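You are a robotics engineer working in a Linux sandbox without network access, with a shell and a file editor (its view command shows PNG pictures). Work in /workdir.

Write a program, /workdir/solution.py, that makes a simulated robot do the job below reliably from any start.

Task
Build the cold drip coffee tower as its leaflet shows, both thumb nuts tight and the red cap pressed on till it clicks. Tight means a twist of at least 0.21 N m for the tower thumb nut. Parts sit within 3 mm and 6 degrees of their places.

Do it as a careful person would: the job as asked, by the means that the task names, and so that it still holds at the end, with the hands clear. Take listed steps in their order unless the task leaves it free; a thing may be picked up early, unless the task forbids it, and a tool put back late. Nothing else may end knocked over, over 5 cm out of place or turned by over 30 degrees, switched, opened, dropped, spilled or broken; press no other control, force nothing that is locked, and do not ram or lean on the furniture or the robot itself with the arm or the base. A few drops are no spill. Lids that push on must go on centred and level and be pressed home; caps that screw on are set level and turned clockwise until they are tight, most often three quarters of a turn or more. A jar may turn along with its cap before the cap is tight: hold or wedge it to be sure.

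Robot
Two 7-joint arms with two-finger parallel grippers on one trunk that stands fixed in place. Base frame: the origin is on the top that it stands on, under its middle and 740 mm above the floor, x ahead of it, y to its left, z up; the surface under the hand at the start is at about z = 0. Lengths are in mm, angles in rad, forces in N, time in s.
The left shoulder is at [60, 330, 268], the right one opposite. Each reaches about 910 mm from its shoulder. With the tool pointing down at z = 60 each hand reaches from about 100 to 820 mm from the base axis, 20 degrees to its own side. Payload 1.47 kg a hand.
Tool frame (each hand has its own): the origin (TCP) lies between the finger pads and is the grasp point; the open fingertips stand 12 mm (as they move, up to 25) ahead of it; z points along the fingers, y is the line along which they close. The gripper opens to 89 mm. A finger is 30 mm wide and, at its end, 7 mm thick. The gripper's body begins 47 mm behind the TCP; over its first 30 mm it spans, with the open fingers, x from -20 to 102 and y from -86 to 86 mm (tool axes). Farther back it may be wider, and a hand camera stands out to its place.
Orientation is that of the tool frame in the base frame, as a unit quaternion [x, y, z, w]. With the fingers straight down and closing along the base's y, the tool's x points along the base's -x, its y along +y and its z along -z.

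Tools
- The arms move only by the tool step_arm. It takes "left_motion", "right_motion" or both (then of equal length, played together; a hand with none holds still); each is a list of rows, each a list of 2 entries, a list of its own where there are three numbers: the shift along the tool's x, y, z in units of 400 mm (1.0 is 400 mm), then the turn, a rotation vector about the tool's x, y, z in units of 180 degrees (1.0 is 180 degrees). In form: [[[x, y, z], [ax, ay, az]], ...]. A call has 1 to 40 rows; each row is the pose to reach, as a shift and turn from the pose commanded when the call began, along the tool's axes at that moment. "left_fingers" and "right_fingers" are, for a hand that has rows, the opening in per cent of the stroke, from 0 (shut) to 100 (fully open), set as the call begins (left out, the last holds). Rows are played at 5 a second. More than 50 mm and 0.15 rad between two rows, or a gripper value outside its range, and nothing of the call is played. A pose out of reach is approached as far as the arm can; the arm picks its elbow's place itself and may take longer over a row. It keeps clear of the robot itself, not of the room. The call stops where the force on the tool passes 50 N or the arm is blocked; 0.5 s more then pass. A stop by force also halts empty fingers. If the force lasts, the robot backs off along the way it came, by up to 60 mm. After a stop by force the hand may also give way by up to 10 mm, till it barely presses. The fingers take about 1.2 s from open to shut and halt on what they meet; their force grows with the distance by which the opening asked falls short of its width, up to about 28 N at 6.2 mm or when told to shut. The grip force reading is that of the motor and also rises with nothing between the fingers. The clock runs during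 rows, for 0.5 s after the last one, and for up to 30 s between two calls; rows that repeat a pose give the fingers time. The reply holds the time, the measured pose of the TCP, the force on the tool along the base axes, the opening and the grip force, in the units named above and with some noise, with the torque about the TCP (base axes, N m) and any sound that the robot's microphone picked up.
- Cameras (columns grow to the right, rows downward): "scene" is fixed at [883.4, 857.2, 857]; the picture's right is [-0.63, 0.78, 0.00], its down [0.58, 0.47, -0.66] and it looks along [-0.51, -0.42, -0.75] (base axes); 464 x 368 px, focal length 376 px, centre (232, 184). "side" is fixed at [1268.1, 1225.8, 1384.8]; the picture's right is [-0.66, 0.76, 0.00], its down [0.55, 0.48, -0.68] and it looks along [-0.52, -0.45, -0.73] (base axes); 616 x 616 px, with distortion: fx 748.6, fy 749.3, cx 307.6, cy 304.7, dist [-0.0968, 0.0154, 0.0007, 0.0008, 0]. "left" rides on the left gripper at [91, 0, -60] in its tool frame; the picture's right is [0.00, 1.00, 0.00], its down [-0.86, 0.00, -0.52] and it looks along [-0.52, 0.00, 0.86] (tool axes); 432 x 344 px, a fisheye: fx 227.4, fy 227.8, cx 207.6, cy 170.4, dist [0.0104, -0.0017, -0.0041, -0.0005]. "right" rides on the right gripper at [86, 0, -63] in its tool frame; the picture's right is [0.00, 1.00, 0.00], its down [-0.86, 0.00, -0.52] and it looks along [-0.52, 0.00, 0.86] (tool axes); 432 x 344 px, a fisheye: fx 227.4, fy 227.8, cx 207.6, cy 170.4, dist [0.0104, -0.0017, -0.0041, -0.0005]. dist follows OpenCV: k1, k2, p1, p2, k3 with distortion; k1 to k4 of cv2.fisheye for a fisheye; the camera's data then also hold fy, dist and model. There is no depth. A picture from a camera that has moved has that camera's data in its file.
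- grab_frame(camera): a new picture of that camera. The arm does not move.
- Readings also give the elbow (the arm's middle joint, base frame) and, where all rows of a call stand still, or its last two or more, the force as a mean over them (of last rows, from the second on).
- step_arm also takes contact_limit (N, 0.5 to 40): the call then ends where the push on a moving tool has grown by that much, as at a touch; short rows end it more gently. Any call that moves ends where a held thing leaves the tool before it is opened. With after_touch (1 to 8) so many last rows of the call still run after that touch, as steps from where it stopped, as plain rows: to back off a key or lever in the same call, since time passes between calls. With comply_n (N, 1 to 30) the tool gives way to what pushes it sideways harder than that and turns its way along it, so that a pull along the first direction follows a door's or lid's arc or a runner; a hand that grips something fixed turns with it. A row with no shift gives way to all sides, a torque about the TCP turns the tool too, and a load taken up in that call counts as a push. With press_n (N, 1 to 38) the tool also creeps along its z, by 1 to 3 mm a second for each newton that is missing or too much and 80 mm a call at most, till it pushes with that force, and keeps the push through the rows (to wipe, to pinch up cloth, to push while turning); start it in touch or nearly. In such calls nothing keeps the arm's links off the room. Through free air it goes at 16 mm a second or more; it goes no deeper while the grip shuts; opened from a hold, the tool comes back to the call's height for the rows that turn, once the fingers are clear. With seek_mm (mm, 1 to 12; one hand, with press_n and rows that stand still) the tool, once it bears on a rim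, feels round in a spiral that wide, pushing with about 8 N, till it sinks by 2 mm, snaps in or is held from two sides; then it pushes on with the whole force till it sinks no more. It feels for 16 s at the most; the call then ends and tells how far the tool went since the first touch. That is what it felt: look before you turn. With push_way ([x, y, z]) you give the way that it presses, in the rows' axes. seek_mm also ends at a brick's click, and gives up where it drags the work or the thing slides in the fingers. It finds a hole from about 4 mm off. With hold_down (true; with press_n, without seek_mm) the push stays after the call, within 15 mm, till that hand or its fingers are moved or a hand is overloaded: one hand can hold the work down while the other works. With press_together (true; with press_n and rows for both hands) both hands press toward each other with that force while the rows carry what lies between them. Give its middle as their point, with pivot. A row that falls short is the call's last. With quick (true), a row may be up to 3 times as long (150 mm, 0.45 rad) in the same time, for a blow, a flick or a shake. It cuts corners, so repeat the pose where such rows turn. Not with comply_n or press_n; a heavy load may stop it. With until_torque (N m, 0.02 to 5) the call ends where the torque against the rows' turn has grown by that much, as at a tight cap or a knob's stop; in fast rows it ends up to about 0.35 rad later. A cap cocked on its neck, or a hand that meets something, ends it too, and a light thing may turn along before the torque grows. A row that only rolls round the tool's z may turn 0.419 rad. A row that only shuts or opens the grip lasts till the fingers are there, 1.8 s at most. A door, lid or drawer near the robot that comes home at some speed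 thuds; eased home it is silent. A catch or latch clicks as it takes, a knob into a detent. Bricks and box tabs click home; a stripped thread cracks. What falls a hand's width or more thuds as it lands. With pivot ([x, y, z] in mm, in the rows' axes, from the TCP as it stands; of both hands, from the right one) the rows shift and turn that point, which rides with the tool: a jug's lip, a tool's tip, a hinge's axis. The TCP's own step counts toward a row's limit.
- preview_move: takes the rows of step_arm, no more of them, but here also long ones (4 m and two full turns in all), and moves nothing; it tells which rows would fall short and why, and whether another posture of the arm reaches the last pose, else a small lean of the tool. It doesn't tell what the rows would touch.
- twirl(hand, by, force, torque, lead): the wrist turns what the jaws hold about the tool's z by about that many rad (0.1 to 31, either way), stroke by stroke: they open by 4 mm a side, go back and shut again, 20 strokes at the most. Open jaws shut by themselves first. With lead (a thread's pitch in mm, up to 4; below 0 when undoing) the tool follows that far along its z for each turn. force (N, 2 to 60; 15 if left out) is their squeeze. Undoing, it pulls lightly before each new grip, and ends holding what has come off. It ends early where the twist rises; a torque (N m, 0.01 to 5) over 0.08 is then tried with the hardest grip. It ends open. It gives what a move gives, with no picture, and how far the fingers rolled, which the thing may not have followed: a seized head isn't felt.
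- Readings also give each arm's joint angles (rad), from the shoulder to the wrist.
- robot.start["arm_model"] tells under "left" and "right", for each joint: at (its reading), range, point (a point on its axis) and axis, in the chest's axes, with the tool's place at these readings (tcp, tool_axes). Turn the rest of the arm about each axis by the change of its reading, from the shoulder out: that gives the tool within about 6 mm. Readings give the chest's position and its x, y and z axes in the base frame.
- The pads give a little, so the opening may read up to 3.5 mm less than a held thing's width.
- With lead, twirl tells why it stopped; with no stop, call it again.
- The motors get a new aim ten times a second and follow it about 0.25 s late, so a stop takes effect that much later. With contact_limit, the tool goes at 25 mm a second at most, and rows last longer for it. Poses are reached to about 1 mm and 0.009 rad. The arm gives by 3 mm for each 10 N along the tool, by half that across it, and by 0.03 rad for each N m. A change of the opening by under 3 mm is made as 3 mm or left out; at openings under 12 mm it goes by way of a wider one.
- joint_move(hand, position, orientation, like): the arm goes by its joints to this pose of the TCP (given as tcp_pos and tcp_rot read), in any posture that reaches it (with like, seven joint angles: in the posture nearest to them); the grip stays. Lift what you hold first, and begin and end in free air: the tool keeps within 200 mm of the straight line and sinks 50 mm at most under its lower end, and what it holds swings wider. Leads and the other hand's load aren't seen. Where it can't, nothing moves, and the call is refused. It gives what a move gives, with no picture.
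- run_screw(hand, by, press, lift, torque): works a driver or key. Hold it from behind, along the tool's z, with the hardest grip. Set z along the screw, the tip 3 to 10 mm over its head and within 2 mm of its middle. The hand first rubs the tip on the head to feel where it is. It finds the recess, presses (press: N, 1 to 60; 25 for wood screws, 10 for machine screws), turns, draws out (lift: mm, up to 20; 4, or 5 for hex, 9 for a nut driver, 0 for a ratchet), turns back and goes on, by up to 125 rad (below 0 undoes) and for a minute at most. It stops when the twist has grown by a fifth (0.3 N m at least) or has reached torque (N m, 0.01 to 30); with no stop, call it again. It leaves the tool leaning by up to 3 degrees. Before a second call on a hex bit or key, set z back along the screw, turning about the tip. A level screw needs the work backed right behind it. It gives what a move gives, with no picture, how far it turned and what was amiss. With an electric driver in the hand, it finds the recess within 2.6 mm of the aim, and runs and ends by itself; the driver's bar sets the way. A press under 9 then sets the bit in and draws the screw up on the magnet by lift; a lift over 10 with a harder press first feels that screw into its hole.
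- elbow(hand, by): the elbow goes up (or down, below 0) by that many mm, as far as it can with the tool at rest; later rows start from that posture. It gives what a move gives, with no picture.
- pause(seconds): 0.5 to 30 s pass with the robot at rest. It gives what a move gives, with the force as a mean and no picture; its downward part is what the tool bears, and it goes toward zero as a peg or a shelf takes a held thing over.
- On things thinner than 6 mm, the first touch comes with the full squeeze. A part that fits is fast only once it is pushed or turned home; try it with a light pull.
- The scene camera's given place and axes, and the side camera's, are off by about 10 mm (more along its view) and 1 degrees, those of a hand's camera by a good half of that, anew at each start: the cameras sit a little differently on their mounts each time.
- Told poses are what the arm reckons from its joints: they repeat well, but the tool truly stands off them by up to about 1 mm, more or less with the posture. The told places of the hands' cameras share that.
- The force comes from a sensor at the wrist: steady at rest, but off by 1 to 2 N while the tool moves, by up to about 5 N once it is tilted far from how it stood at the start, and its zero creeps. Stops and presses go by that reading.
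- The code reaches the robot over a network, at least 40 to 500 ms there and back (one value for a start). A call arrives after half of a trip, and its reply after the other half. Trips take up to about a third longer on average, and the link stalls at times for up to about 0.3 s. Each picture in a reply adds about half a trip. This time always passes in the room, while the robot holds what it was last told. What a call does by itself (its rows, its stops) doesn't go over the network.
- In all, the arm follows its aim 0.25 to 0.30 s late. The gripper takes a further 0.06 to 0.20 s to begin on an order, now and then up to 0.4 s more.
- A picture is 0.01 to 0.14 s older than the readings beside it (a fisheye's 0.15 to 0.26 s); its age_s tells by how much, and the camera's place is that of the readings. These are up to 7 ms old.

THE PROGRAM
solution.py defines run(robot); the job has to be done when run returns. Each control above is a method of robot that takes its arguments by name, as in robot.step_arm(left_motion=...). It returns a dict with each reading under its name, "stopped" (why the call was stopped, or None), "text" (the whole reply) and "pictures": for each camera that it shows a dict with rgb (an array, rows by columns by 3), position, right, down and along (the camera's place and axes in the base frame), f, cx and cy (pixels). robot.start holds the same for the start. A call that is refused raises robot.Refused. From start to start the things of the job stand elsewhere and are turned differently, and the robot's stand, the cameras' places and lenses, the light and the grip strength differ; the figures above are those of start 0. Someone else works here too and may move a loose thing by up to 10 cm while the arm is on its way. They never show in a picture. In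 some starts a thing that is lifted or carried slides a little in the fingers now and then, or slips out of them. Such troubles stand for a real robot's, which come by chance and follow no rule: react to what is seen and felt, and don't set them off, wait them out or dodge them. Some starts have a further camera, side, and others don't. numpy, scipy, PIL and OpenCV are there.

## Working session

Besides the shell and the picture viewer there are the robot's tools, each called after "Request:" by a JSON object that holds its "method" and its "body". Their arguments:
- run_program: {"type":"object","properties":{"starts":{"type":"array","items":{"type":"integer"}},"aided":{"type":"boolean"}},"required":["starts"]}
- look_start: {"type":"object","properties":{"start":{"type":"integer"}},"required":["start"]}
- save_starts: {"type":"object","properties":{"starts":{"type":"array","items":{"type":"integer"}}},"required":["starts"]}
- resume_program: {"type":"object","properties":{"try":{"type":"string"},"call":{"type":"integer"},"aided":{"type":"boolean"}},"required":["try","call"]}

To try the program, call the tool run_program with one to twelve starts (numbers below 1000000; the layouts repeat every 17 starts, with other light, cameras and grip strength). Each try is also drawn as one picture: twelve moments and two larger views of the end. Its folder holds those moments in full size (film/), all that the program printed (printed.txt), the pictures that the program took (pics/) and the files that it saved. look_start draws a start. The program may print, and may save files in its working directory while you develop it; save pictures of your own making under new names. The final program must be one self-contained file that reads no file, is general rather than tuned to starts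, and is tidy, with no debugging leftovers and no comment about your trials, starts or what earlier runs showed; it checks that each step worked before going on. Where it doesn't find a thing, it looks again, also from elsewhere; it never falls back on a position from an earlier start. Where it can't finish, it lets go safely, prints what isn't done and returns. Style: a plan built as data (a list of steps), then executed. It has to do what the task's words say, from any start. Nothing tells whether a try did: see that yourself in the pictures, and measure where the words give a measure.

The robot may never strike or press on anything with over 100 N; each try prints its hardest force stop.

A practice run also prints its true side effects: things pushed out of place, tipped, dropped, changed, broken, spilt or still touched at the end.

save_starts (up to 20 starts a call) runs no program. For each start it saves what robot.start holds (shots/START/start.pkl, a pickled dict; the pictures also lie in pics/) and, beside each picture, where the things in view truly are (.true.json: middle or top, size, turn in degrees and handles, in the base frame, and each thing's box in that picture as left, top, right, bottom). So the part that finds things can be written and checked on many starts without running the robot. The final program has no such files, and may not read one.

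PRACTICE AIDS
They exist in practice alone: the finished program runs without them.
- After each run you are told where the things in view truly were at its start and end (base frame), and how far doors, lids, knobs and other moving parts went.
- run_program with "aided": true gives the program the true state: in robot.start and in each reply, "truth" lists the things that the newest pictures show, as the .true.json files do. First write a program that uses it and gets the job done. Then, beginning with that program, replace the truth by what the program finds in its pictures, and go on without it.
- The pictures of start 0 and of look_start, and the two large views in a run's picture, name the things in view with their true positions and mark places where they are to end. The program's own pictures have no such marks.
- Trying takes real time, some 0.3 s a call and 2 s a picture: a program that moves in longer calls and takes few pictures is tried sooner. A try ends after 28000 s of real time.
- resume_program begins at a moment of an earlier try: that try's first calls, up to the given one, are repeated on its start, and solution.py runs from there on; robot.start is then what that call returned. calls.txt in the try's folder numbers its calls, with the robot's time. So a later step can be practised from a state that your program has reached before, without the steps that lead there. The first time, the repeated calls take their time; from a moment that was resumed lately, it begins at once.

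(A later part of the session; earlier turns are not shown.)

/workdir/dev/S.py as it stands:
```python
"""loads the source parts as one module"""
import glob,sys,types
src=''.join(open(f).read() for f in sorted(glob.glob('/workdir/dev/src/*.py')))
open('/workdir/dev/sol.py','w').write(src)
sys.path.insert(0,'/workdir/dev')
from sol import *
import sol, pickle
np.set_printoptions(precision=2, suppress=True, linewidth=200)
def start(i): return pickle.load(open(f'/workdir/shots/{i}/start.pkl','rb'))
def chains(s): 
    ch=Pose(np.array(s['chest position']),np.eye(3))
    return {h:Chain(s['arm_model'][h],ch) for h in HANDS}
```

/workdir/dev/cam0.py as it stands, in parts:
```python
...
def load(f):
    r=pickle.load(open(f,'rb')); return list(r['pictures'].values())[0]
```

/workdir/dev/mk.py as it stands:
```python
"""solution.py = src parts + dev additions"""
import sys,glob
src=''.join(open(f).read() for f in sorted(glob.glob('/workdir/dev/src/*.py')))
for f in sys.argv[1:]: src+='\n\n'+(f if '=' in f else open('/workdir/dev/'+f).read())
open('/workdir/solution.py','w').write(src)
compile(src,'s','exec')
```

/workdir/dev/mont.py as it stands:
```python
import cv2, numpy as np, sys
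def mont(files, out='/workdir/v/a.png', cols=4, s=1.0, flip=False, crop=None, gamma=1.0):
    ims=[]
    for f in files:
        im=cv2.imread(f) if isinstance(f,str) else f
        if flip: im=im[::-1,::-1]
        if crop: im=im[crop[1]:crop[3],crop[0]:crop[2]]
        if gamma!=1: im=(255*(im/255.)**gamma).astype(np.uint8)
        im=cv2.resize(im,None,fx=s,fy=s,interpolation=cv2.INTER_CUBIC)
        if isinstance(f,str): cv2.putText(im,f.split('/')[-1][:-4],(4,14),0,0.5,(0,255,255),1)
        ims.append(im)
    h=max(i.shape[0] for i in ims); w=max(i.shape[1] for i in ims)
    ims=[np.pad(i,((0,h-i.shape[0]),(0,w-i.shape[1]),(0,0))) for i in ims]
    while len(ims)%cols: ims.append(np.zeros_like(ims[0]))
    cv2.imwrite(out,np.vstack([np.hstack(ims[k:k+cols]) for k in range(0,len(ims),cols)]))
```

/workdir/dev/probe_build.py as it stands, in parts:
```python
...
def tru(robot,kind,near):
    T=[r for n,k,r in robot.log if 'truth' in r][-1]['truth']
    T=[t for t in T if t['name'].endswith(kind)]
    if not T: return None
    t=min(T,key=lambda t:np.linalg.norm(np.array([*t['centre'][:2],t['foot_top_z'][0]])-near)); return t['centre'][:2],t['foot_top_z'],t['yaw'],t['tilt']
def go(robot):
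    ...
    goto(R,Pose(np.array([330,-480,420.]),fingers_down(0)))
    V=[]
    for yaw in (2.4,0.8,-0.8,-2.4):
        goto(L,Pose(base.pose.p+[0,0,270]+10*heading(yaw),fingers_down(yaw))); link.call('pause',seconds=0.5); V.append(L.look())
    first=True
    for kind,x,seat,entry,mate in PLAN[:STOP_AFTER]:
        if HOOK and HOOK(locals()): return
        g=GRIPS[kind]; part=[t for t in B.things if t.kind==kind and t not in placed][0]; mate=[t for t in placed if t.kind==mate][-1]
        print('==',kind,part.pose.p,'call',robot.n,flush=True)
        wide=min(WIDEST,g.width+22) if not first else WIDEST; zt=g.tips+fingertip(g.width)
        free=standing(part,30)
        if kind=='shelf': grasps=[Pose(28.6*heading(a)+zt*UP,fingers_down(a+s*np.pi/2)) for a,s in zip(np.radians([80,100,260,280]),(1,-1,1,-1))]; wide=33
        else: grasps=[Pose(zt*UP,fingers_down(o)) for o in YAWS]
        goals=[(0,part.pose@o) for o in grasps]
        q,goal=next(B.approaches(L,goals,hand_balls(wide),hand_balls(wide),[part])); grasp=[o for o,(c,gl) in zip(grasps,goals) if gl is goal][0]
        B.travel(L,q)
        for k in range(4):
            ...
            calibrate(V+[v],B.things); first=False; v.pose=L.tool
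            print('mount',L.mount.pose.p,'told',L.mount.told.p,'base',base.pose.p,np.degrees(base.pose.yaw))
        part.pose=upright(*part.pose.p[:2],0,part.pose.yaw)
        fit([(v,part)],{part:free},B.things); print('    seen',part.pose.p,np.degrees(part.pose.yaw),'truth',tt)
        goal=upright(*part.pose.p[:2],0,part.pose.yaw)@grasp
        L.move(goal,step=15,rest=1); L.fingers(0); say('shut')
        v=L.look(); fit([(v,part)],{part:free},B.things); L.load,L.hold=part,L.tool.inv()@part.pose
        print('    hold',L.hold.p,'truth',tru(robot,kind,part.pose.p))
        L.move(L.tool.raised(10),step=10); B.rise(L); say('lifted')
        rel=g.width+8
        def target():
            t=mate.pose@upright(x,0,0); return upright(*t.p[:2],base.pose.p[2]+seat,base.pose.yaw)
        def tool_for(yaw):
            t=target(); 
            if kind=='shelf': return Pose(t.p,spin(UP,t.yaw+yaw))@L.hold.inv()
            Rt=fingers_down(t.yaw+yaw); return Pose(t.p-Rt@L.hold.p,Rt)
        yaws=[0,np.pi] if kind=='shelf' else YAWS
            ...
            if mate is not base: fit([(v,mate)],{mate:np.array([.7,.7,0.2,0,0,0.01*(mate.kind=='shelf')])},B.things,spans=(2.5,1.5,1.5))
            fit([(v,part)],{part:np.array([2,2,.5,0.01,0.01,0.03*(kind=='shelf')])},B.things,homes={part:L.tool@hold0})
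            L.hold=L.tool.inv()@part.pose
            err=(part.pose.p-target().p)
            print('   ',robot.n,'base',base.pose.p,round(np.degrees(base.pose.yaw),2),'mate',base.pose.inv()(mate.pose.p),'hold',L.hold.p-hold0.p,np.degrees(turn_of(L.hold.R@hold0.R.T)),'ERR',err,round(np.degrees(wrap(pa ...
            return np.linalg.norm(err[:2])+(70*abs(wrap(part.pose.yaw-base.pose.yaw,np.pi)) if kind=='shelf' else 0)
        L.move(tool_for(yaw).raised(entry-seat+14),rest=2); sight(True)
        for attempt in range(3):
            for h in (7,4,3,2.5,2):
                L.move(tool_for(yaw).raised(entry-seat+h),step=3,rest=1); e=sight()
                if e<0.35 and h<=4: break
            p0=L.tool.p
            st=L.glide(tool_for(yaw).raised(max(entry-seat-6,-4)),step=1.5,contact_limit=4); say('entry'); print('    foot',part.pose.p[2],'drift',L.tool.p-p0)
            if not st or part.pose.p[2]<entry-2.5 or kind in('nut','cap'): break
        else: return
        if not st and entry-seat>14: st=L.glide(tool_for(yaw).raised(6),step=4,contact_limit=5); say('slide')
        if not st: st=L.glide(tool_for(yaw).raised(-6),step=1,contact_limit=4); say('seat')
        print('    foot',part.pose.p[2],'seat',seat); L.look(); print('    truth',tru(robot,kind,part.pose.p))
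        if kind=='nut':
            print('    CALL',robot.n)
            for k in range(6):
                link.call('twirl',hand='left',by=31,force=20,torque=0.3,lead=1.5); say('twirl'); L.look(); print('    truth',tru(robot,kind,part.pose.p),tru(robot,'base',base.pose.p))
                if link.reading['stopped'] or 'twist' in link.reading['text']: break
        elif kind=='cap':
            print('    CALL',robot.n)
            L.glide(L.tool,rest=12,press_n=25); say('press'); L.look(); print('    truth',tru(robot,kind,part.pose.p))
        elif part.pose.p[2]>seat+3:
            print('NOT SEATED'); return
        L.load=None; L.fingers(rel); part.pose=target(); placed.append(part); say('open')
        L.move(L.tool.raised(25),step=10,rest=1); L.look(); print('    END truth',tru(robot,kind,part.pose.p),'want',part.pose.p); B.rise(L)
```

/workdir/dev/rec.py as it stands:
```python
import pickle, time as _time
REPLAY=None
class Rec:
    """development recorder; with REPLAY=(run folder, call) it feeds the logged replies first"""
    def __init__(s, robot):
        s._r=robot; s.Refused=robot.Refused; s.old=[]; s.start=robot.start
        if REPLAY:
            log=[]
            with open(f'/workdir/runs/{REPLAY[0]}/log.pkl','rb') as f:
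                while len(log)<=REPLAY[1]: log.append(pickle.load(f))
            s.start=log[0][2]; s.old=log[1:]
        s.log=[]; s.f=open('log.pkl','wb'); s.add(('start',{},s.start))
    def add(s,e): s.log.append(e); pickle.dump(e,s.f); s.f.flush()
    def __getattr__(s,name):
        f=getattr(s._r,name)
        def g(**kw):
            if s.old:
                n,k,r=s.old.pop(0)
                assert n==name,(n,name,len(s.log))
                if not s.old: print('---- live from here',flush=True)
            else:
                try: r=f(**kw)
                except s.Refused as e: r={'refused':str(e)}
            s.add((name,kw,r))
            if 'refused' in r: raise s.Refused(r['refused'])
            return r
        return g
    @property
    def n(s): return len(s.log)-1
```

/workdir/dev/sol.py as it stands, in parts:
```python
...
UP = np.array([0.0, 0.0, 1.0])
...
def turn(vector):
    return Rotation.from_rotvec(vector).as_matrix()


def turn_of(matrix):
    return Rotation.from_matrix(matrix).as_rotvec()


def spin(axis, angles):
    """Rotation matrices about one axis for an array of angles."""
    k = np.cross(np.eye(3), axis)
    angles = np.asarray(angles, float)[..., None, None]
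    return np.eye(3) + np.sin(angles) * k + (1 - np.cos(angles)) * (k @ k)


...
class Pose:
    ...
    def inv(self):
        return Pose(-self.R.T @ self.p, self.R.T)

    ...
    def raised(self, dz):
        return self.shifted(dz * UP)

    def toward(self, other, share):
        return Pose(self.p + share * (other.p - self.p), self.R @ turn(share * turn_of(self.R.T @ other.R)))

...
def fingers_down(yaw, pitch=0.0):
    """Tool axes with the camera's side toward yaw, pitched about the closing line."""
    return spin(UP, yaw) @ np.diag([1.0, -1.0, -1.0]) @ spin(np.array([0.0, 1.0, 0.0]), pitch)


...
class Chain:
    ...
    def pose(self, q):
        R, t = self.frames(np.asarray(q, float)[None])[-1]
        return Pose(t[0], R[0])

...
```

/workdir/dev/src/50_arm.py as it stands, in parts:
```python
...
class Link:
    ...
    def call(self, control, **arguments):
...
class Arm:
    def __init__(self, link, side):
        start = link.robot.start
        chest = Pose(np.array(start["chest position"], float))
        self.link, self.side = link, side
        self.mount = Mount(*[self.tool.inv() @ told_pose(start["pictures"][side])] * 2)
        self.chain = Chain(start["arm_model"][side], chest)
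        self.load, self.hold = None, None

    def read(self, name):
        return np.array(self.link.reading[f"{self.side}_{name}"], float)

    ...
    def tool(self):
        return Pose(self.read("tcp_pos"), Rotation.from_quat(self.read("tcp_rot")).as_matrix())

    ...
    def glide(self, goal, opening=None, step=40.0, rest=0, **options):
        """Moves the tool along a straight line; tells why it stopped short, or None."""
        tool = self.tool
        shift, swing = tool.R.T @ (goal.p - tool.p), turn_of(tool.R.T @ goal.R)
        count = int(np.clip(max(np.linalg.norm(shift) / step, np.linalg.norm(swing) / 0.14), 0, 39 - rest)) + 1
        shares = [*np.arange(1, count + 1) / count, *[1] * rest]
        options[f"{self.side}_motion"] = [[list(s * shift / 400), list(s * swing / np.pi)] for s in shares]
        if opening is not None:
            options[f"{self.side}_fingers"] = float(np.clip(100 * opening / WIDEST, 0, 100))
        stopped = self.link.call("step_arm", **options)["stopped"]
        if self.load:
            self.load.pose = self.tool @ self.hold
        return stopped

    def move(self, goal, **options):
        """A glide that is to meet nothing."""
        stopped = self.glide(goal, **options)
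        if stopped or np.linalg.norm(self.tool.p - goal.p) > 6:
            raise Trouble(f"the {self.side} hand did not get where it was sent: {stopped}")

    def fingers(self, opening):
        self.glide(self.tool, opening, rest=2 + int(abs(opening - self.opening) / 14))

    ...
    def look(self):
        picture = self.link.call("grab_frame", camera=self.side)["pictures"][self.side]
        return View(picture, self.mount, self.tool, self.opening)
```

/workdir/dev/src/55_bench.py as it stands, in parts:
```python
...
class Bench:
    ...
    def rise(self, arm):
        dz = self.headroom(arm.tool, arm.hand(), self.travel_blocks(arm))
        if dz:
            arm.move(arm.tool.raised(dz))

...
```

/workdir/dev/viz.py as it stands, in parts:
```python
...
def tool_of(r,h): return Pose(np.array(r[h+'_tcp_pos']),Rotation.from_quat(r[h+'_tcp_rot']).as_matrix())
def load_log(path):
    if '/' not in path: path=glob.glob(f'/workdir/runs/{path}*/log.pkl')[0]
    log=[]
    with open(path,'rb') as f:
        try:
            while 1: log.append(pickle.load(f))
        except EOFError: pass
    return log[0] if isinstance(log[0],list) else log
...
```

View /workdir/runs/010_start13/film.png

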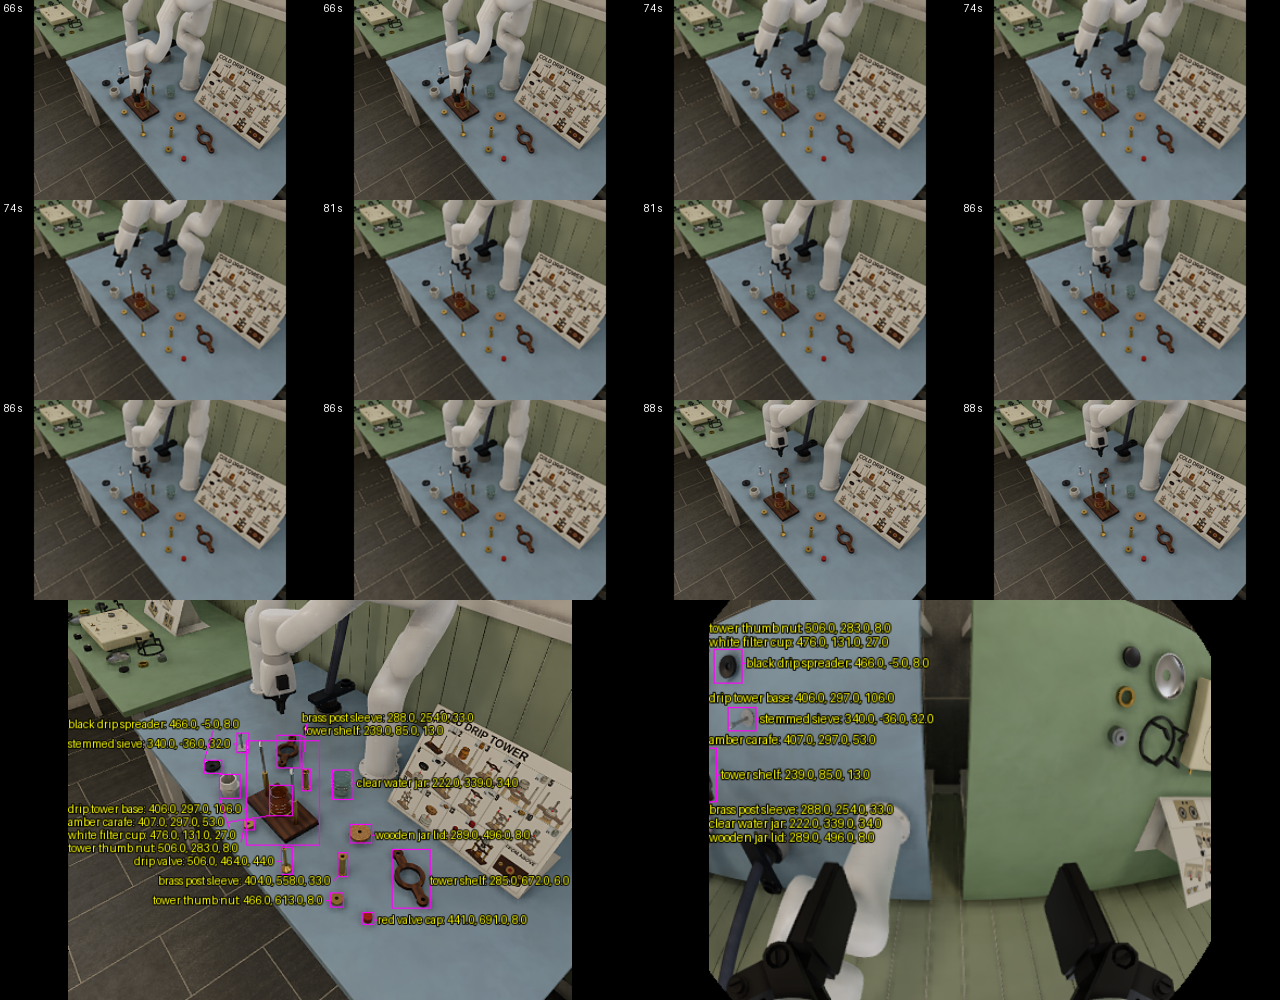

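Request:
{"method": "resume_program", "body": {"try": "008_start13", "call": 48, "aided": true}}

```text
start 13: the program ran to its end; ended at 262 s after 152 calls; force stops 0; side effects: ct sleeve is still touched; picture: runs/011_start13/film.png
truly, at the start (base frame, mm): drip tower base middle [406.0, 297.0, 106.0], turned -90.0 degrees; amber carafe middle [394.0, -118.0, 33.0], turned 157.0 degrees; tower shelf middle [195.0, 49.0, 6.0], turned -116.0 degrees; white filter cup middle [476.0, 131.0, 27.0], turned 8.0 degrees; stemmed sieve middle [340.0, -36.0, 32.0], turned 46.0 degrees; black drip spreader middle [466.0, -5.0, 8.0], turned -61.0 degrees; brass post sleeve middle [288.0, 254.0, 33.0], turned 56.0 degrees; brass post sleeve middle [404.0, 558.0, 33.0], turned 24.0 degrees; tower shelf middle [285.0, 672.0, 6.0], turned -112.0 degrees; clear water jar middle [222.0, 339.0, 34.0], turned -114.0 degrees; drip valve middle [506.0, 464.0, 44.0], turned -89.0 degrees; wooden jar lid middle [289.0, 496.0, 8.0], turned -56.0 degrees; tower thumb nut middle [506.0, 283.0, 8.0], turned -123.0 degrees; tower thumb nut middle [466.0, 613.0, 8.0], turned 132.0 degrees; red valve cap middle [441.0, 691.0, 8.0], turned -74.0 degrees
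truly, at the end (base frame, mm): drip tower base middle [406.0, 297.0, 106.0], turned -90.0 degrees; amber carafe middle [407.0, 297.0, 53.0], turned -170.0 degrees; tower shelf middle [407.0, 297.0, 112.0], turned -90.0 degrees; white filter cup middle [408.0, 296.0, 119.0], turned 30.0 degrees; stemmed sieve middle [408.0, 295.0, 128.0], turned 90.0 degrees; black drip spreader middle [408.0, 295.0, 148.0], turned -30.0 degrees; brass post sleeve middle [407.0, 367.0, 200.0], turned 80.0 degrees; brass post sleeve middle [404.0, 558.0, 33.0], turned 24.0 degrees; tower shelf middle [285.0, 672.0, 6.0], turned -112.0 degrees; clear water jar middle [222.0, 339.0, 34.0], turned -114.0 degrees; drip valve middle [506.0, 464.0, 44.0], turned -89.0 degrees; wooden jar lid middle [289.0, 496.0, 8.0], turned -56.0 degrees; tower thumb nut middle [506.0, 283.0, 8.0], turned -123.0 degrees; tower thumb nut middle [466.0, 613.0, 8.0], turned 132.0 degrees; red valve cap middle [441.0, 691.0, 8.0], turned -74.0 degrees
 the tool changed by as much as was asked; the commanded pose now lies on the row's line, as far along as the tool got"]
    foot 140.59592450034697 seat 142.5
    truth ([408.0, 295.0], [140.0, 155.0], -30.0, 0)
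    171 open t 230.6 p [408.2 295.4 168. ] F [0.  0.1 0.6] M [-0.02  0.01  0.  ] open 60.0 0.1 | []
    END truth ([408.0, 295.0], [140.0, 155.0], -30.0, 0) want [407.94 295.44 142.31]
== sleeve [288.28 254.12   0.03] call 174
    seen [288.9  254.3   -0.14] 55.99999999999884 truth ([288.0, 254.0], [0.0, 66.0], 56.0, 0)
    180 shut t 242.3 p [289.2 254.   76.8] F [-0.5  0.3  0.3] M [-0.05 -0.07  0.01] open 21.6 28.3 | []
    hold [-0.94  0.19 77.07] truth ([289.0, 254.0], [0.0, 66.0], 56.0, 1)
    183 lifted t 245.0 p [289.  254.  207.2] F [-0.1  0.3 -0.7] M [-0.04 -0.02  0.  ] open 21.6 27.6 | []
    yaw on tower -9.99999999999999 q [-0.1  -0.45  0.    2.19  0.    1.4  -1.85]
    187 base [406.6  296.3   -0.26] -90.15 mate [0. 0. 0.] hold [0.41 0.22 0.13] [-0.4  -0.21 -0.  ] ERR [ -0.61  -0.01 106.76] -0.0 truth ([406.0, 365.0], [226.0, 293.0], 80.0, 1)
    189 base [406.59 296.33  -0.26] -90.23 mate [0. 0. 0.] hold [0.43 0.21 0.12] [-0.37 -0.18 -0.  ] ERR [ -0.38  -0.06 100.27] -0.0 truth ([406.0, 365.0], [220.0, 286.0], 80.0, 1)
    191 base [406.18 296.48  -0.24] -90.33 mate [0. 0. 0.] hold [0.28 0.24 0.15] [-0.41 -0.27 -0.  ] ERR [ 0.38 -0.24 96.42] -0.0 truth ([407.0, 365.0], [216.0, 282.0], 80.0, 1)
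    193 base [406.47 296.22  -0.26] -90.28 mate [0. 0. 0.] hold [0.28 0.22 0.18] [-0.41 -0.23 -0.  ] ERR [-0.23  0.91 96.22] -0.0 truth ([406.0, 366.0], [216.0, 282.0], 80.0, 1)
    195 base [406.42 296.19  -0.28] -90.22 mate [0. 0. 0.] hold [0.11 0.22 0.2 ] [-0.4  -0.35 -0.  ] ERR [ 0.53 -0.21 95.61] -0.0 truth ([407.0, 365.0], [215.0, 282.0], 80.0, 1)
    197 base [406.65 296.33  -0.26] -90.22 mate [0. 0. 0.] hold [0.33 0.21 0.14] [-0.39 -0.25 -0.  ] ERR [-0.62  0.14 95.54] -0.0 truth ([406.0, 365.0], [215.0, 281.0], 80.0, 1)
    198 entry t 258.9 p [407.3 365.2 282.9] F [-0.3  0.  -0.3] M [ 0.02 -0.05  0.  ] open 21.6 27.6 | []
    foot 205.69128727466386 drift [ 0.6 -0.7 -9.1]
    199 slide t 262.0 p [407.4 366.3 243.8] F [-0.9  0.5 -0.5] M [ 0.03 -0.07  0.  ] open 21.6 27.8 | ["stopped in row 13 (left hand): the force on the tool changed by as much as was asked; the commanded pose now lies on the row's line, as far along as the tool got"]
    foot 166.58682882975904 seat 119.5
    truth ([407.0, 367.0], [166.0, 233.0], 80.0, 2)
NOT SEATED
```

```bash
cd /workdir/runs/011_start13; sed -n '/live from/,/== sleeve/p' printed.txt | sed 's/array//g; s/the force on the tool changed by as much.*/TOUCH/' | cut -c1-220 | grep -v -e lifted -e ' open t' 
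```

```text
---- live from here
== shelf [194.4   48.39   0.05] call 48
    seen [194.84  48.54   0.4 ] -115.9684044218928 truth ([195.0, 49.0], [0.0, 12.0], -116.0, 0)
    55 shut t 85.0 p [222.   40.5  26.8] F [0.  0.  0.4] M [0. 0. 0.] open 15.6 27.4 | []
    hold [ 0.6  28.89 26.09] truth ([194.0, 48.0], [0.0, 12.0], -115.0, 0)
    yaw on tower 9.422134210511311 q [ 0.08 -0.34 -0.    2.25 -0.    1.23 -1.33]
    62 base [406.96 296.54  -0.09] -90.17 mate [0. 0. 0.] hold [-0.07  0.12 -0.07] [-0.22 -0.42  0.1 ] ERR [  1.01   0.27 120.16] 0.22 truth ([408.0, 297.0], [227.0, 239.0], -90.0, 0)
    64 base [406.94 296.52  -0.06] -90.13 mate [0. 0. 0.] hold [-0.05  0.12 -0.09] [-0.29 -0.44  0.09] ERR [ -0.03   0.31 111.87] 0.27 truth ([407.0, 297.0], [218.0, 231.0], -90.0, 0)
    66 base [406.9  296.69  -0.03] -90.13 mate [0. 0. 0.] hold [-0.09  0.15 -0.22] [-0.66 -0.61  0.09] ERR [ -0.1   -0.04 109.2 ] -0.45 truth ([407.0, 297.0], [215.0, 229.0], -91.0, 1)
    68 base [407.23 296.13   0.08] -90.3 mate [0. 0. 0.] hold [-0.08  0.14 -0.25] [-0.75 -0.63  0.09] ERR [ -0.67  -0.13 107.75] 0.12 truth ([407.0, 297.0], [214.0, 227.0], -90.0, 1)
    70 base [407.25 296.39  -0.02] -90.14 mate [0. 0. 0.] hold [-0.09  0.16 -0.28] [-0.83 -0.67  0.08] ERR [  0.3    0.69 107.77] 0.04 truth ([407.0, 297.0], [214.0, 227.0], -90.0, 1)
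    72 base [406.86 296.4   -0.07] -90.17 mate [0. 0. 0.] hold [-0.08  0.19 -0.37] [-1.   -0.77  0.09] ERR [  0.54  -0.87 106.7 ] 0.07 truth ([407.0, 296.0], [211.0, 227.0], -90.0, 1)
    73 entry t 103.2 p [434.9 301.9 232.9] F [-0.1  0.2  0. ] M [-0.02 -0.02  0.01] open 15.6 27.7 | []
    foot 206.6330911824294 drift [-0.7  0.7 -7.3]
    74 slide t 108.7 p [434.9 302.4 139.9] F [-0.1  0.1 -0.1] M [-0.01 -0.01  0.  ] open 15.6 28.3 | []
    75 seat t 111.5 p [435.  301.7 133. ] F [-0.3  0.   1.1] M [0.1  0.06 0.02] open 15.6 27.6 | ["stopped in row 11 (left hand): TOUCH
    foot 106.62580713220832 seat 107.5
    truth ([407.0, 297.0], [106.0, 118.0], -90.0, 0)
    END truth ([407.0, 297.0], [106.0, 118.0], -90.0, 0) want [406.86 296.4  107.43]
== cup [477.09 129.76   0.2 ] call 80
    seen [476.94 130.81   0.26] 8.000000000001208 truth ([476.0, 131.0], [0.0, 54.0], 8.0, 0)
    86 shut t 127.3 p [476.9 131.4  56.3] F [0.1 0.  0.3] M [ 0.01  0.   -0.01] open 47.1 26.8 | []
    hold [ 0.43  0.14 55.82] truth ([477.0, 131.0], [0.0, 54.0], 8.0, 0)
    yaw on tower 20.000000000000004 q [ 0.1  -0.39 -0.01  2.49 -0.    1.04 -1.13]
    93 base [406.72 296.88  -0.28] -90.12 mate [  0.37   0.5  107.45] hold [-0.04 -0.09 -0.14] [ 0.11 -0.2   0.  ] ERR [-0.64  0.59 41.1 ] -0.0 truth ([407.0, 296.0], [133.0, 188.0], 30.0, 1)
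    95 base [406.59 296.72  -0.25] -90.09 mate [  0.53   0.47 107.39] hold [-0.01 -0.1  -0.15] [ 0.1 -0.2  0. ] ERR [ 0.18 -0.32 32.58] -0.0 truth ([407.0, 296.0], [125.0, 180.0], 30.0, 1)
    97 base [406.83 296.54  -0.31] -90.1 mate [  0.51   0.38 107.36] hold [-0.02 -0.09 -0.14] [ 0.1 -0.2  0. ] ERR [ 0.53 -0.27 30.04] -0.0 truth ([407.0, 296.0], [122.0, 176.0], 30.0, 0)
    99 base [406.67 296.66  -0.2 ] -90.23 mate [  0.53   0.55 107.31] hold [-0.02 -0.08 -0.14] [ 0.09 -0.2   0.  ] ERR [-0.45  0.22 29.62] -0.0 truth ([407.0, 296.0], [121.0, 176.0], 30.0, 1)
    101 base [406.49 296.68  -0.2 ] -90.2 mate [  0.69   0.59 107.27] hold [-0.01 -0.08 -0.15] [ 0.1  -0.21  0.  ] ERR [ 0.01 -0.06 27.94] -0.0 truth ([407.0, 296.0], [120.0, 174.0], 30.0, 0)
    102 entry t 142.5 p [406.9 296.3 168.6] F [-0.1  0.3 -0.6] M [-0.05 -0.01  0.01] open 47.1 27.5 | []
    foot 112.93750397535527 drift [ 0.  -0.1 -8.3]
    103 slide t 144.0 p [407.1 296.7 155.5] F [ 0.2  0.1 -0.5] M [-0.01  0.04  0.01] open 47.1 27.6 | []
    104 seat t 146.7 p [407.7 296.2 148.5] F [-0.2  0.3  0.3] M [-0.05 -0.01  0.01] open 47.1 28.2 | ["stopped in row 11 (left hand): TOUCH
    foot 92.83750397535528 seat 93.5
    truth ([408.0, 296.0], [92.0, 146.0], 30.0, 0)
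    END truth ([408.0, 296.0], [92.0, 146.0], 30.0, 0) want [407.07 295.99  93.3 ]
== sieve [340.05 -36.67  -0.02] call 109
    seen [340.68 -36.32   0.01] 46.00000000000027 truth ([340.0, -36.0], [0.0, 64.0], 46.0, 0)
    116 shut t 162.9 p [340.5 -36.4  76.4] F [0.1 0.2 0.4] M [-0.03  0.02  0.  ] open 12.0 27.5 | []
    hold [-1.23  0.02 76.3 ] truth ([340.0, -36.0], [0.0, 64.0], 46.0, 0)
    yaw on tower 20.000000000000004 q [ 0.12 -0.43 -0.01  2.37 -0.    1.2  -1.12]
    124 base [406.95 296.51  -0.15] -90.12 mate [ 1.09  1.15 93.49] hold [-0.2   0.27 -0.  ] [-0.28 -0.17 -0.  ] ERR [-2.22  1.08 61.76] -0.0 truth ([406.0, 296.0], [161.0, 225.0], 90.0, 1)
    126 base [406.68 296.75  -0.18] -90.13 mate [ 1.17  1.31 93.48] hold [-0.19  0.15  0.1 ] [-0.3  -0.39 -0.  ] ERR [ 0.67  0.13 55.29] 0.0 truth ([409.0, 295.0], [155.0, 219.0], 90.0, 1)
    128 base [406.97 296.72  -0.12] -90.23 mate [ 1.22  1.27 93.47] hold [-0.18  0.15  0.09] [-0.2  -0.34 -0.  ] ERR [ 0.58 -0.1  51.92] 0.0 truth ([409.0, 295.0], [151.0, 216.0], 90.0, 0)
    130 base [406.73 296.28  -0.19] -90.2 mate [ 1.04  1.27 93.49] hold [-0.17  0.17  0.11] [-0.36 -0.35 -0.  ] ERR [ 0.02  0.36 50.78] 0.0 truth ([408.0, 295.0], [150.0, 215.0], 90.0, 1)
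    132 base [407.05 296.56  -0.11] -90.29 mate [ 1.23  1.2  93.48] hold [-0.28  0.06  0.07] [-0.15 -0.31 -0.  ] ERR [-0.57 -0.25 50.54] -0.0 truth ([408.0, 294.0], [150.0, 215.0], 90.0, 1)
    134 base [406.94 296.61  -0.18] -90.23 mate [ 1.26  1.31 93.46] hold [-0.19  0.22  0.03] [-0.36 -0.31 -0.  ] ERR [ 0.39  0.23 50.34] 0.0 truth ([409.0, 295.0], [150.0, 214.0], 90.0, 0)
    135 entry t 183.2 p [408.6 294.  216.4] F [0.2 0.1 0.1] M [-0.01  0.04  0.  ] open 12.0 27.4 | []
    foot 140.06126606538203 drift [-0.5 -0.5 -9.6]
    136 slide t 185.7 p [408.6 293.8 182. ] F [ 0.1 -0.1 -0.2] M [0.02 0.02 0.01] open 12.0 28.0 | []
    137 seat t 189.1 p [409.2 294.3 172.4] F [0.  0.3 0.7] M [-0.03 -0.03  0.01] open 12.0 28.1 | ["stopped in row 13 (left hand): TOUCH
    foot 96.07169838576262 seat 99.5
    truth ([408.0, 295.0], [96.0, 161.0], 90.0, 1)
    END truth ([408.0, 295.0], [96.0, 160.0], 90.0, 0) want [408.24 295.35  99.32]
== spreader [466.67  -5.3    0.03] call 142
    seen [466.87  -4.29   0.33] -60.99999999999674 truth ([466.0, -5.0], [0.0, 15.0], -61.0, 0)
    148 shut t 205.3 p [467.6  -4.1  27.8] F [0.  0.2 1. ] M [-0.03  0.    0.01] open 51.3 26.7 | []
    hold [ 0.01 -0.04 27.41] truth ([467.0, -5.0], [0.0, 15.0], -60.0, 0)
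    yaw on tower 20.000000000000004 q [ 0.11 -0.39 -0.01  2.45 -0.01  1.09 -1.12]
    156 base [406.5  296.59  -0.47] -90.24 mate [ 1.17  1.25 93.46] hold [-0.11 -0.02  0.09] [ 0.19 -0.01 -0.  ] ERR [ 0.37  0.71 35.58] 0.0 truth ([408.0, 296.0], [177.0, 192.0], -30.0, 0)
    158 base [406.65 296.68  -0.19] -90.15 mate [ 1.22  1.25 93.48] hold [-0.09 -0.02  0.11] [ 0.16 -0.17  0.  ] ERR [-0.39 -0.25 27.37] 0.0 truth ([407.0, 295.0], [169.0, 184.0], -30.0, 0)
    160 base [406.89 296.73  -0.22] -90.12 mate [ 1.23  1.25 93.47] hold [-0.04 -0.03  0.1 ] [ 0.19 -0.23  0.  ] ERR [-0.38 -0.24 25.52] 0.0 truth ([408.0, 295.0], [167.0, 183.0], -30.0, 0)
    162 base [406.42 296.83  -0.55] -90.21 mate [ 1.6   1.5  93.41] hold [-0.06  0.02  0.12] [ 0.14 -0.31  0.  ] ERR [ 0.51  0.68 23.52] 0.0 truth ([408.0, 295.0], [165.0, 180.0], -30.0, 0)
    164 base [406.57 296.4   -0.16] -90.26 mate [ 1.25  1.26 93.45] hold [-0.01 -0.03  0.13] [ 0.17 -0.37  0.  ] ERR [-0.3  -0.49 23.53] 0.0 truth ([407.0, 294.0], [165.0, 181.0], -30.0, 0)
    166 base [406.73 296.66  -0.19] -90.13 mate [ 1.22  1.21 93.42] hold [-0.06 -0.01  0.1 ] [ 0.11 -0.21  0.  ] ERR [ 0.25  0.15 23.48] 0.0 truth ([408.0, 295.0], [165.0, 181.0], -30.0, 0)
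    167 entry t 224.7 p [408.2 295.3 184.3] F [-0.2  0.4  0.4] M [-0.06 -0.03  0.01] open 51.3 26.9 | []
    foot 156.79693028058244 drift [ 0.2 -0.2 -9. ]
    168 slide t 225.9 p [407.5 294.9 176.1] F [-0.1  0.1  0.3] M [-0.01 -0.01  0.  ] open 51.3 27.0 | []
    169 seat t 229.0 p [408.2 295.4 168.1] F [0.1 0.  0.9] M [ 0.   -0.01  0.  ] open 51.3 26.5 | ["stopped in row 12 (left hand): TOUCH
    foot 140.59592450034697 seat 142.5
    truth ([408.0, 295.0], [140.0, 155.0], -30.0, 0)
    END truth ([408.0, 295.0], [140.0, 155.0], -30.0, 0) want [407.94 295.44 142.31]
== sleeve [288.28 254.12   0.03] call 174
```

```bash
cd /workdir/dev; cat > t3.py <<'EOF'
from viz import *
log=load_log(sys.argv[1]); a,b=int(sys.argv[2]),int(sys.argv[3])
cmd=tool_of(log[0][2],'left')
for k,(n,kw,r) in enumerate(log):
    if 'left_tcp_pos' not in r or k==0: continue
    m=tool_of(r,'left'); old=cmd
    if n=='joint_move' and kw['hand']=='left': cmd=Pose(np.array(kw['position']),Rotation.from_quat(kw['orientation']).as_matrix())
    if n=='step_arm' and 'left_motion' in kw:
        s,w=kw['left_motion'][-1]; cmd=cmd@Pose(np.array(s)*400,turn(np.array(w)*np.pi))
    if a<=k<=b: print(k,n[:5],'rows',len(kw.get('left_motion',[])),'step',cmd.p-old.p,'err',m.p-cmd.p,'rot mrad',(1000*turn_of(m.R@cmd.R.T)).round(1),'cmd tilt',(1000*cmd.R[:2,2]).round(1),'STOP' if r['stopped'] else '',kw.get('left_fingers',''))
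    if r['stopped']: cmd=Pose(np.array([*cmd.p[:2],m.p[2]]),cmd.R)
EOF
python t3.py 011 105 200
```

```text
106 step_ rows 3 step [0. 0. 0.] err [ 0.69 -0.36 -0.1 ] rot mrad [-1.8 -6.  -1.8] cmd tilt [-1.6  1.2]  63.513513513513516
107 step_ rows 4 step [ 0.15 -0.05 25.  ] err [-0.06 -0.01 -0.3 ] rot mrad [-1.8 -6.  -1.8] cmd tilt [-1.6  1.2]  
109 step_ rows 1 step [ 0.12 -0.04 20.  ] err [-0.08  0.23  0.2 ] rot mrad [-1.8 -6.  -1.8] cmd tilt [-1.6  1.2]  
110 joint rows 0 step [108.44  37.39 242.54] err [-0.22  0.24  1.56] rot mrad [-3.  -2.8  2.9] cmd tilt [ 451.3 -196. ]  
111 joint rows 0 step [ -25.03 -218.26 -143.09] err [-0.09  1.7   0.65] rot mrad [ 2.5 -0.9  5.3] cmd tilt [ 184.  -165.2]  
112 joint rows 0 step [-150.64 -152.27 -147.11] err [-0.65  1.27  0.56] rot mrad [ 2.8 -0.6 -1.4] cmd tilt [0. 0.]  
113 step_ rows 7 step [  0.63  -1.39 -42.55] err [ 0.12 -0.05 -0.49] rot mrad [ 3.9 -2.3 -1.2] cmd tilt [-0.6 -2.8]  37.38738738738739
115 step_ rows 3 step [ -0.19   1.67 -26.95] err [ 0.01 -0.02  0.16] rot mrad [-2.2  3.4 -0.9] cmd tilt [-2.3 -3.9]  
116 step_ rows 5 step [0. 0. 0.] err [ 0.01 -0.02  0.06] rot mrad [-2.2  3.4 -0.9] cmd tilt [-2.3 -3.9]  0.0
118 step_ rows 2 step [-0.03 -0.02 10.  ] err [ 0.14  0.3  -0.54] rot mrad [-2.2  3.4 -0.9] cmd tilt [-2.3 -3.9]  
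119 step_ rows 4 step [ -0.4   -0.26 120.  ] err [ 0.05 -0.34  0.46] rot mrad [-2.2  3.4 -0.9] cmd tilt [-2.3 -3.9]  
120 joint rows 0 step [ 89.89 110.83 115.53] err [-0.64 -0.67  0.13] rot mrad [ 1.9  0.7 -2.9] cmd tilt [ 210.4 -103.1]  
121 joint rows 0 step [ 23.9  139.56 105.98] err [-0.64  0.38  1.24] rot mrad [ 0.1  1.5 -3.2] cmd tilt [446.4 -79.2]  
122 joint rows 0 step [ -46.33   81.12 -172.26] err [ 0.39 -0.24  0.7 ] rot mrad [-3.9 -2.1  2.6] cmd tilt [0. 0.]  
123 step_ rows 3 step [ -0.43   0.32 -18.7 ] err [ 0.02 -0.06  0.5 ] rot mrad [-2.1  3.9 -1.9] cmd tilt [-2.1  3.9]  
125 step_ rows 4 step [ 1.79 -0.91 -6.75] err [-0.17 -0.14  0.85] rot mrad [ 2.1 -3.9 -0.6] cmd tilt [3.9 2.1]  
127 step_ rows 3 step [-0.09  0.19 -3.28] err [ 0.42 -0.13  0.83] rot mrad [-0.2 -7.2  0.8] cmd tilt [-3.9 -2.1]  
129 step_ rows 2 step [-0.34 -0.08 -0.92] err [ 0.56 -0.05  0.55] rot mrad [ 0.5 -2.8  4. ] cmd tilt [-7.2  0.2]  
131 step_ rows 2 step [-0.36 -0.31 -0.27] err [ 0.43 -0.54  0.63] rot mrad [ 2.8  0.5 -3.5] cmd tilt [-2.8 -0.5]  
133 step_ rows 2 step [ 0.32  0.43 -0.54] err [0.7  0.02 0.87] rot mrad [ 0.5 -2.8  0.7] cmd tilt [ 0.5 -2.8]  
135 step_ rows 6 step [-0.17 -0.41 -8.35] err [ 0.37 -0.07 -0.39] rot mrad [-1.8 -6.   3.8] cmd tilt [-2.8 -0.5]  
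136 step_ rows 9 step [  0.14   0.16 -34.75] err [ 0.23 -0.43 -0.04] rot mrad [ 0.5 -2.8 -0.2] cmd tilt [-6.   1.8]  
137 step_ rows 13 step [  0.32   0.29 -12.35] err [ 0.51 -0.22  2.71] rot mrad [ 2.8  0.5 -2.7] cmd tilt [-2.8 -0.5] STOP 
139 step_ rows 3 step [0. 0. 0.] err [ 0.51 -0.22  0.  ] rot mrad [ 2.8  0.5 -2.7] cmd tilt [-2.8 -0.5]  21.62162162162162
140 step_ rows 4 step [-0.01  0.07 25.  ] err [ 0.32 -0.09  0.2 ] rot mrad [ 2.8  0.5 -2.7] cmd tilt [-2.8 -0.5]  
142 step_ rows 1 step [-0.01  0.06 20.  ] err [ 0.03 -0.14  0.  ] rot mrad [ 1.7 -1.1 -2.7] cmd tilt [-2.8 -0.5]  
143 joint rows 0 step [  99.33 -172.29   58.22] err [ 0.    1.65 -1.52] rot mrad [ 0.8 -1.9  1.1] cmd tilt [206.1 -63.3]  
144 joint rows 0 step [ -41.32 -127.65 -136.85] err [0.93 1.3  0.32] rot mrad [-0.   0.  -2.2] cmd tilt [0. 0.]  
145 step_ rows 8 step [ -0.92  -1.3  -86.82] err [-0.35 -0.4   0.45] rot mrad [ 1.5  1.3 -4.3] cmd tilt [0. 0.]  83.33333333333334
147 step_ rows 3 step [  1.49   2.68 -23.66] err [ 0.46 -0.18 -0.5 ] rot mrad [1.5 1.3 3.6] cmd tilt [ 1.3 -1.5]  
148 step_ rows 8 step [0. 0. 0.] err [ 0.36 -0.18 -0.5 ] rot mrad [ 2.8 -0.3  3.6] cmd tilt [ 1.3 -1.5]  0.0
150 step_ rows 2 step [ 0.    0.03 10.  ] err [ 0.06 -0.01 -0.6 ] rot mrad [ 2.8 -0.3  3.6] cmd tilt [ 1.3 -1.5]  
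151 step_ rows 4 step [  0.03   0.34 120.  ] err [-0.07  0.25  0.2 ] rot mrad [0.3 2.8 3.6] cmd tilt [ 1.3 -1.5]  
152 joint rows 0 step [28.68 97.5  80.62] err [0.75 0.75 0.49] rot mrad [ 1.1  4.7 -2.5] cmd tilt [115.6 -32.9]  
153 joint rows 0 step [-3.73 99.25 64.86] err [0.19 0.7  0.03] rot mrad [0.2 2.2 2.4] cmd tilt [234.4 -33. ]  
154 joint rows 0 step [-84.02 102.15 -84.04] err [ 0.5  -0.25 -0.23] rot mrad [-0.5  2.8  3.1] cmd tilt [0. 0.]  
155 step_ rows 3 step [ -0.46   0.26 -14.77] err [0.26 0.39 0.15] rot mrad [-0.   0.  -3.7] cmd tilt [2.8 0.5]  
157 step_ rows 4 step [-0.29 -0.7  -7.57] err [-0.05  0.19 -0.18] rot mrad [ 0.5 -2.8 -0.4] cmd tilt [0. 0.]  
159 step_ rows 2 step [ 0.46  0.26 -2.37] err [-0.01  0.03  0.3 ] rot mrad [0.7 4.4 1.4] cmd tilt [-2.8 -0.5]  
161 step_ rows 2 step [ 0.19  0.24 -1.52] err [ 0.2   0.39 -0.48] rot mrad [2.8 0.5 2.7] cmd tilt [ 4.4 -0.7]  
163 step_ rows 2 step [-0.4  -0.62 -0.02] err [-0.2   0.01 -0.07] rot mrad [-3.3  2.3 -4.5] cmd tilt [ 0.5 -2.8]  
165 step_ rows 2 step [ 0.25  0.33 -0.53] err [0.04 0.39 0.36] rot mrad [-2.3 -3.3 -0.8] cmd tilt [2.3 3.3]  
167 step_ rows 6 step [-0.12 -0.1  -8.48] err [ 0.36  0.29 -0.16] rot mrad [ 4.4 -0.7  0.6] cmd tilt [-3.3  2.3]  
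168 step_ rows 3 step [-0.3   0.04 -8.48] err [-0.04 -0.15  0.13] rot mrad [ 0.5 -2.8  2. ] cmd tilt [-0.7 -4.4]  
169 step_ rows 13 step [  0.37   0.47 -12.28] err [ 0.29 -0.12  4.41] rot mrad [-3.4 -4.9  3.4] cmd tilt [-2.8 -0.5] STOP 
171 step_ rows 3 step [0. 0. 0.] err [ 0.29 -0.12 -0.1 ] rot mrad [-3.4 -4.9  3.4] cmd tilt [-2.8 -0.5]  67.56756756756756
172 step_ rows 4 step [ 0.12 -0.09 25.  ] err [0.06 0.27 0.  ] rot mrad [ 1.6 -1.1  3.4] cmd tilt [-2.8 -0.5]  
174 step_ rows 1 step [ 0.01  0.02 10.  ] err [-0.25 -0.05 -0.1 ] rot mrad [-1.1 -1.6  3.4] cmd tilt [-2.8 -0.5]  
175 joint rows 0 step [-74.29 -34.71 -10.63] err [-0.06  0.26 -0.47] rot mrad [-1.1  1.4 -2.9] cmd tilt [ 86.8 -10.8]  
176 joint rows 0 step [-45.48  -6.61 -55.51] err [-0.48 -0.13 -0.15] rot mrad [-0.   0.   0.9] cmd tilt [0. 0.]  
177 step_ rows 6 step [  0.48   0.12 -30.85] err [-0.57  0.45 -0.  ] rot mrad [-0.   0.   1.8] cmd tilt [0. 0.]  49.54954954954955
179 step_ rows 3 step [  0.7   -0.4  -29.18] err [-0.16  0.15 -0.02] rot mrad [-0.   0.   2.6] cmd tilt [0. 0.]  
180 step_ rows 6 step [0. 0. 0.] err [-0.26  0.15 -0.12] rot mrad [-0.   0.   2.6] cmd tilt [0. 0.]  0.0
182 step_ rows 2 step [-0. -0. 10.] err [ 0.04 -0.05  0.38] rot mrad [-0.   0.   2.6] cmd tilt [0. 0.]  
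183 step_ rows 4 step [ -0.  -0. 120.] err [-0.46  0.16  0.28] rot mrad [-0.   0.   2.6] cmd tilt [0. 0.]  
184 joint rows 0 step [63.12 45.47 65.05] err [-0.18  0.58  0.33] rot mrad [-1.3 -1.6  2. ] cmd tilt [0.1 2.4]  
185 joint rows 0 step [54.33 66.39 54.41] err [ 0.09  0.19 -0.19] rot mrad [-0.3 -2.8 -1.7] cmd tilt [0. 0.]  
186 step_ rows 3 step [ -0.15  -0.18 -22.81] err [-0.16  0.27 -0.37] rot mrad [-1.5 -1.3 -3.4] cmd tilt [-2.8  0.2]  
188 step_ rows 4 step [ 0.48 -0.07 -6.76] err [-0.34  0.34 -0.12] rot mrad [-2.8  0.2 -4.8] cmd tilt [-1.3  1.5]  
190 step_ rows 3 step [ 0.26 -0.03 -3.27] err [ 0.1   0.18 -0.65] rot mrad [-3.9  4.6 -4.8] cmd tilt [0.2 2.8]  
192 step_ rows 2 step [-0.71  0.16 -0.42] err [-0.19  0.41 -0.43] rot mrad [ 1.5  1.3 -3. ] cmd tilt [4.6 3.9]  
194 step_ rows 2 step [ 0.49 -0.49 -0.71] err [ 0.32  0.11 -0.32] rot mrad [ 0.2  2.8 -2.1] cmd tilt [ 1.3 -1.5]  
196 step_ rows 2 step [-0.65  0.11 -0.61] err [0.07 0.7  0.19] rot mrad [-1.1  4.3 -2.1] cmd tilt [ 2.8 -0.2]  
198 step_ rows 6 step [ 0.54 -0.23 -8.54] err [ 0.13  0.23 -0.37] rot mrad [ 4.3  1.  -2.2] cmd tilt [4.3 1.1]  
199 step_ rows 21 step [ -0.01   0.11 -80.44] err [ 0.25  1.22 40.98] rot mrad [ 3.   2.6 -2.3] cmd tilt [ 1.  -4.3] STOP 
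```

```bash
cd /workdir/dev
python - <<'EOF'
s=open('src/50_arm.py').read()
s=s.replace("        self.load, self.hold = None, None\n","        self.aim, self.load, self.hold = self.tool, None, None\n")
s=s.replace('''        tool = self.tool
        shift, swing = tool.R.T @ (goal.p - tool.p), turn_of(tool.R.T @ goal.R)
''','''        way = self.aim.inv() @ goal
        shift, swing = way.p, turn_of(way.R)
''')
s=s.replace('''        stopped = self.link.call("step_arm", **options)["stopped"]
        if self.load:
''','''        stopped = self.link.call("step_arm", **options)["stopped"]
        if stopped and "row's line" in stopped:
            self.aim = self.aim.toward(goal, self.aim.inv()(self.tool.p) @ shift / max(shift @ shift, 1e-6))
        else:
            self.aim = self.tool if stopped or np.linalg.norm(self.tool.p - goal.p) > 3 else goal
        if self.load:
''')
s=s.replace("self.glide(self.tool, opening","self.glide(self.aim, opening")
s=s.replace('''                if self.load:
                    self.load.pose = self.tool @ self.hold
                if reply''','''                self.aim = self.tool if reply["stopped"] else pose
                if self.load:
                    self.load.pose = self.tool @ self.hold
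                if reply''')
open('src/50_arm.py','w').write(s)
s=open('src/55_bench.py').read().replace("arm.move(arm.tool.raised(dz))","arm.move(arm.aim.raised(dz))"); open('src/55_bench.py','w').write(s)
s=open('probe_build.py').read()
s=s.replace("L.tool.raised","L.aim.raised").replace("L.glide(L.tool,","L.glide(L.aim,")
s=s.replace('''            Rt=fingers_down(t.yaw+yaw); return Pose(t.p-Rt@L.hold.p,Rt)''','''            if robot.n>=174: return Pose(t.p,spin(UP,t.yaw+yaw))@L.hold.inv()
            Rt=fingers_down(t.yaw+yaw); return Pose(t.p-Rt@L.hold.p,Rt)''')
s=s.replace("            for h in (7,4,3,2.5,2):","            for h in (7,4,3,2.5,2) if robot.n<174 else (4,):")
s=s.replace("        print('==',kind","        if robot.n>=174: seat-=1.5; entry-=0.5 if entry==212.5 else 1.5\n        print('==',kind")
s=s.replace("L.look(); print('    truth',tru(robot,kind,part.pose.p),tru","L.aim=L.tool; L.look(); print('    truth',tru(robot,kind,part.pose.p),tru")
open('probe_build.py','w').write(s)
EOF
python mk.py rec.py probe_build.py "REPLAY=('011_start13',174)"; sed -n 172,176p ../runs/011_start13/calls.txt; head -2 ../runs/011_start13/calls.txt
```

```text
172 232.1 s step_arm
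173 232.2 s grab_frame
174 233.1 s step_arm
175 235.2 s joint_move
176 236.2 s joint_move
1 1.1 s step_arm
2 2.5 s step_arm
```

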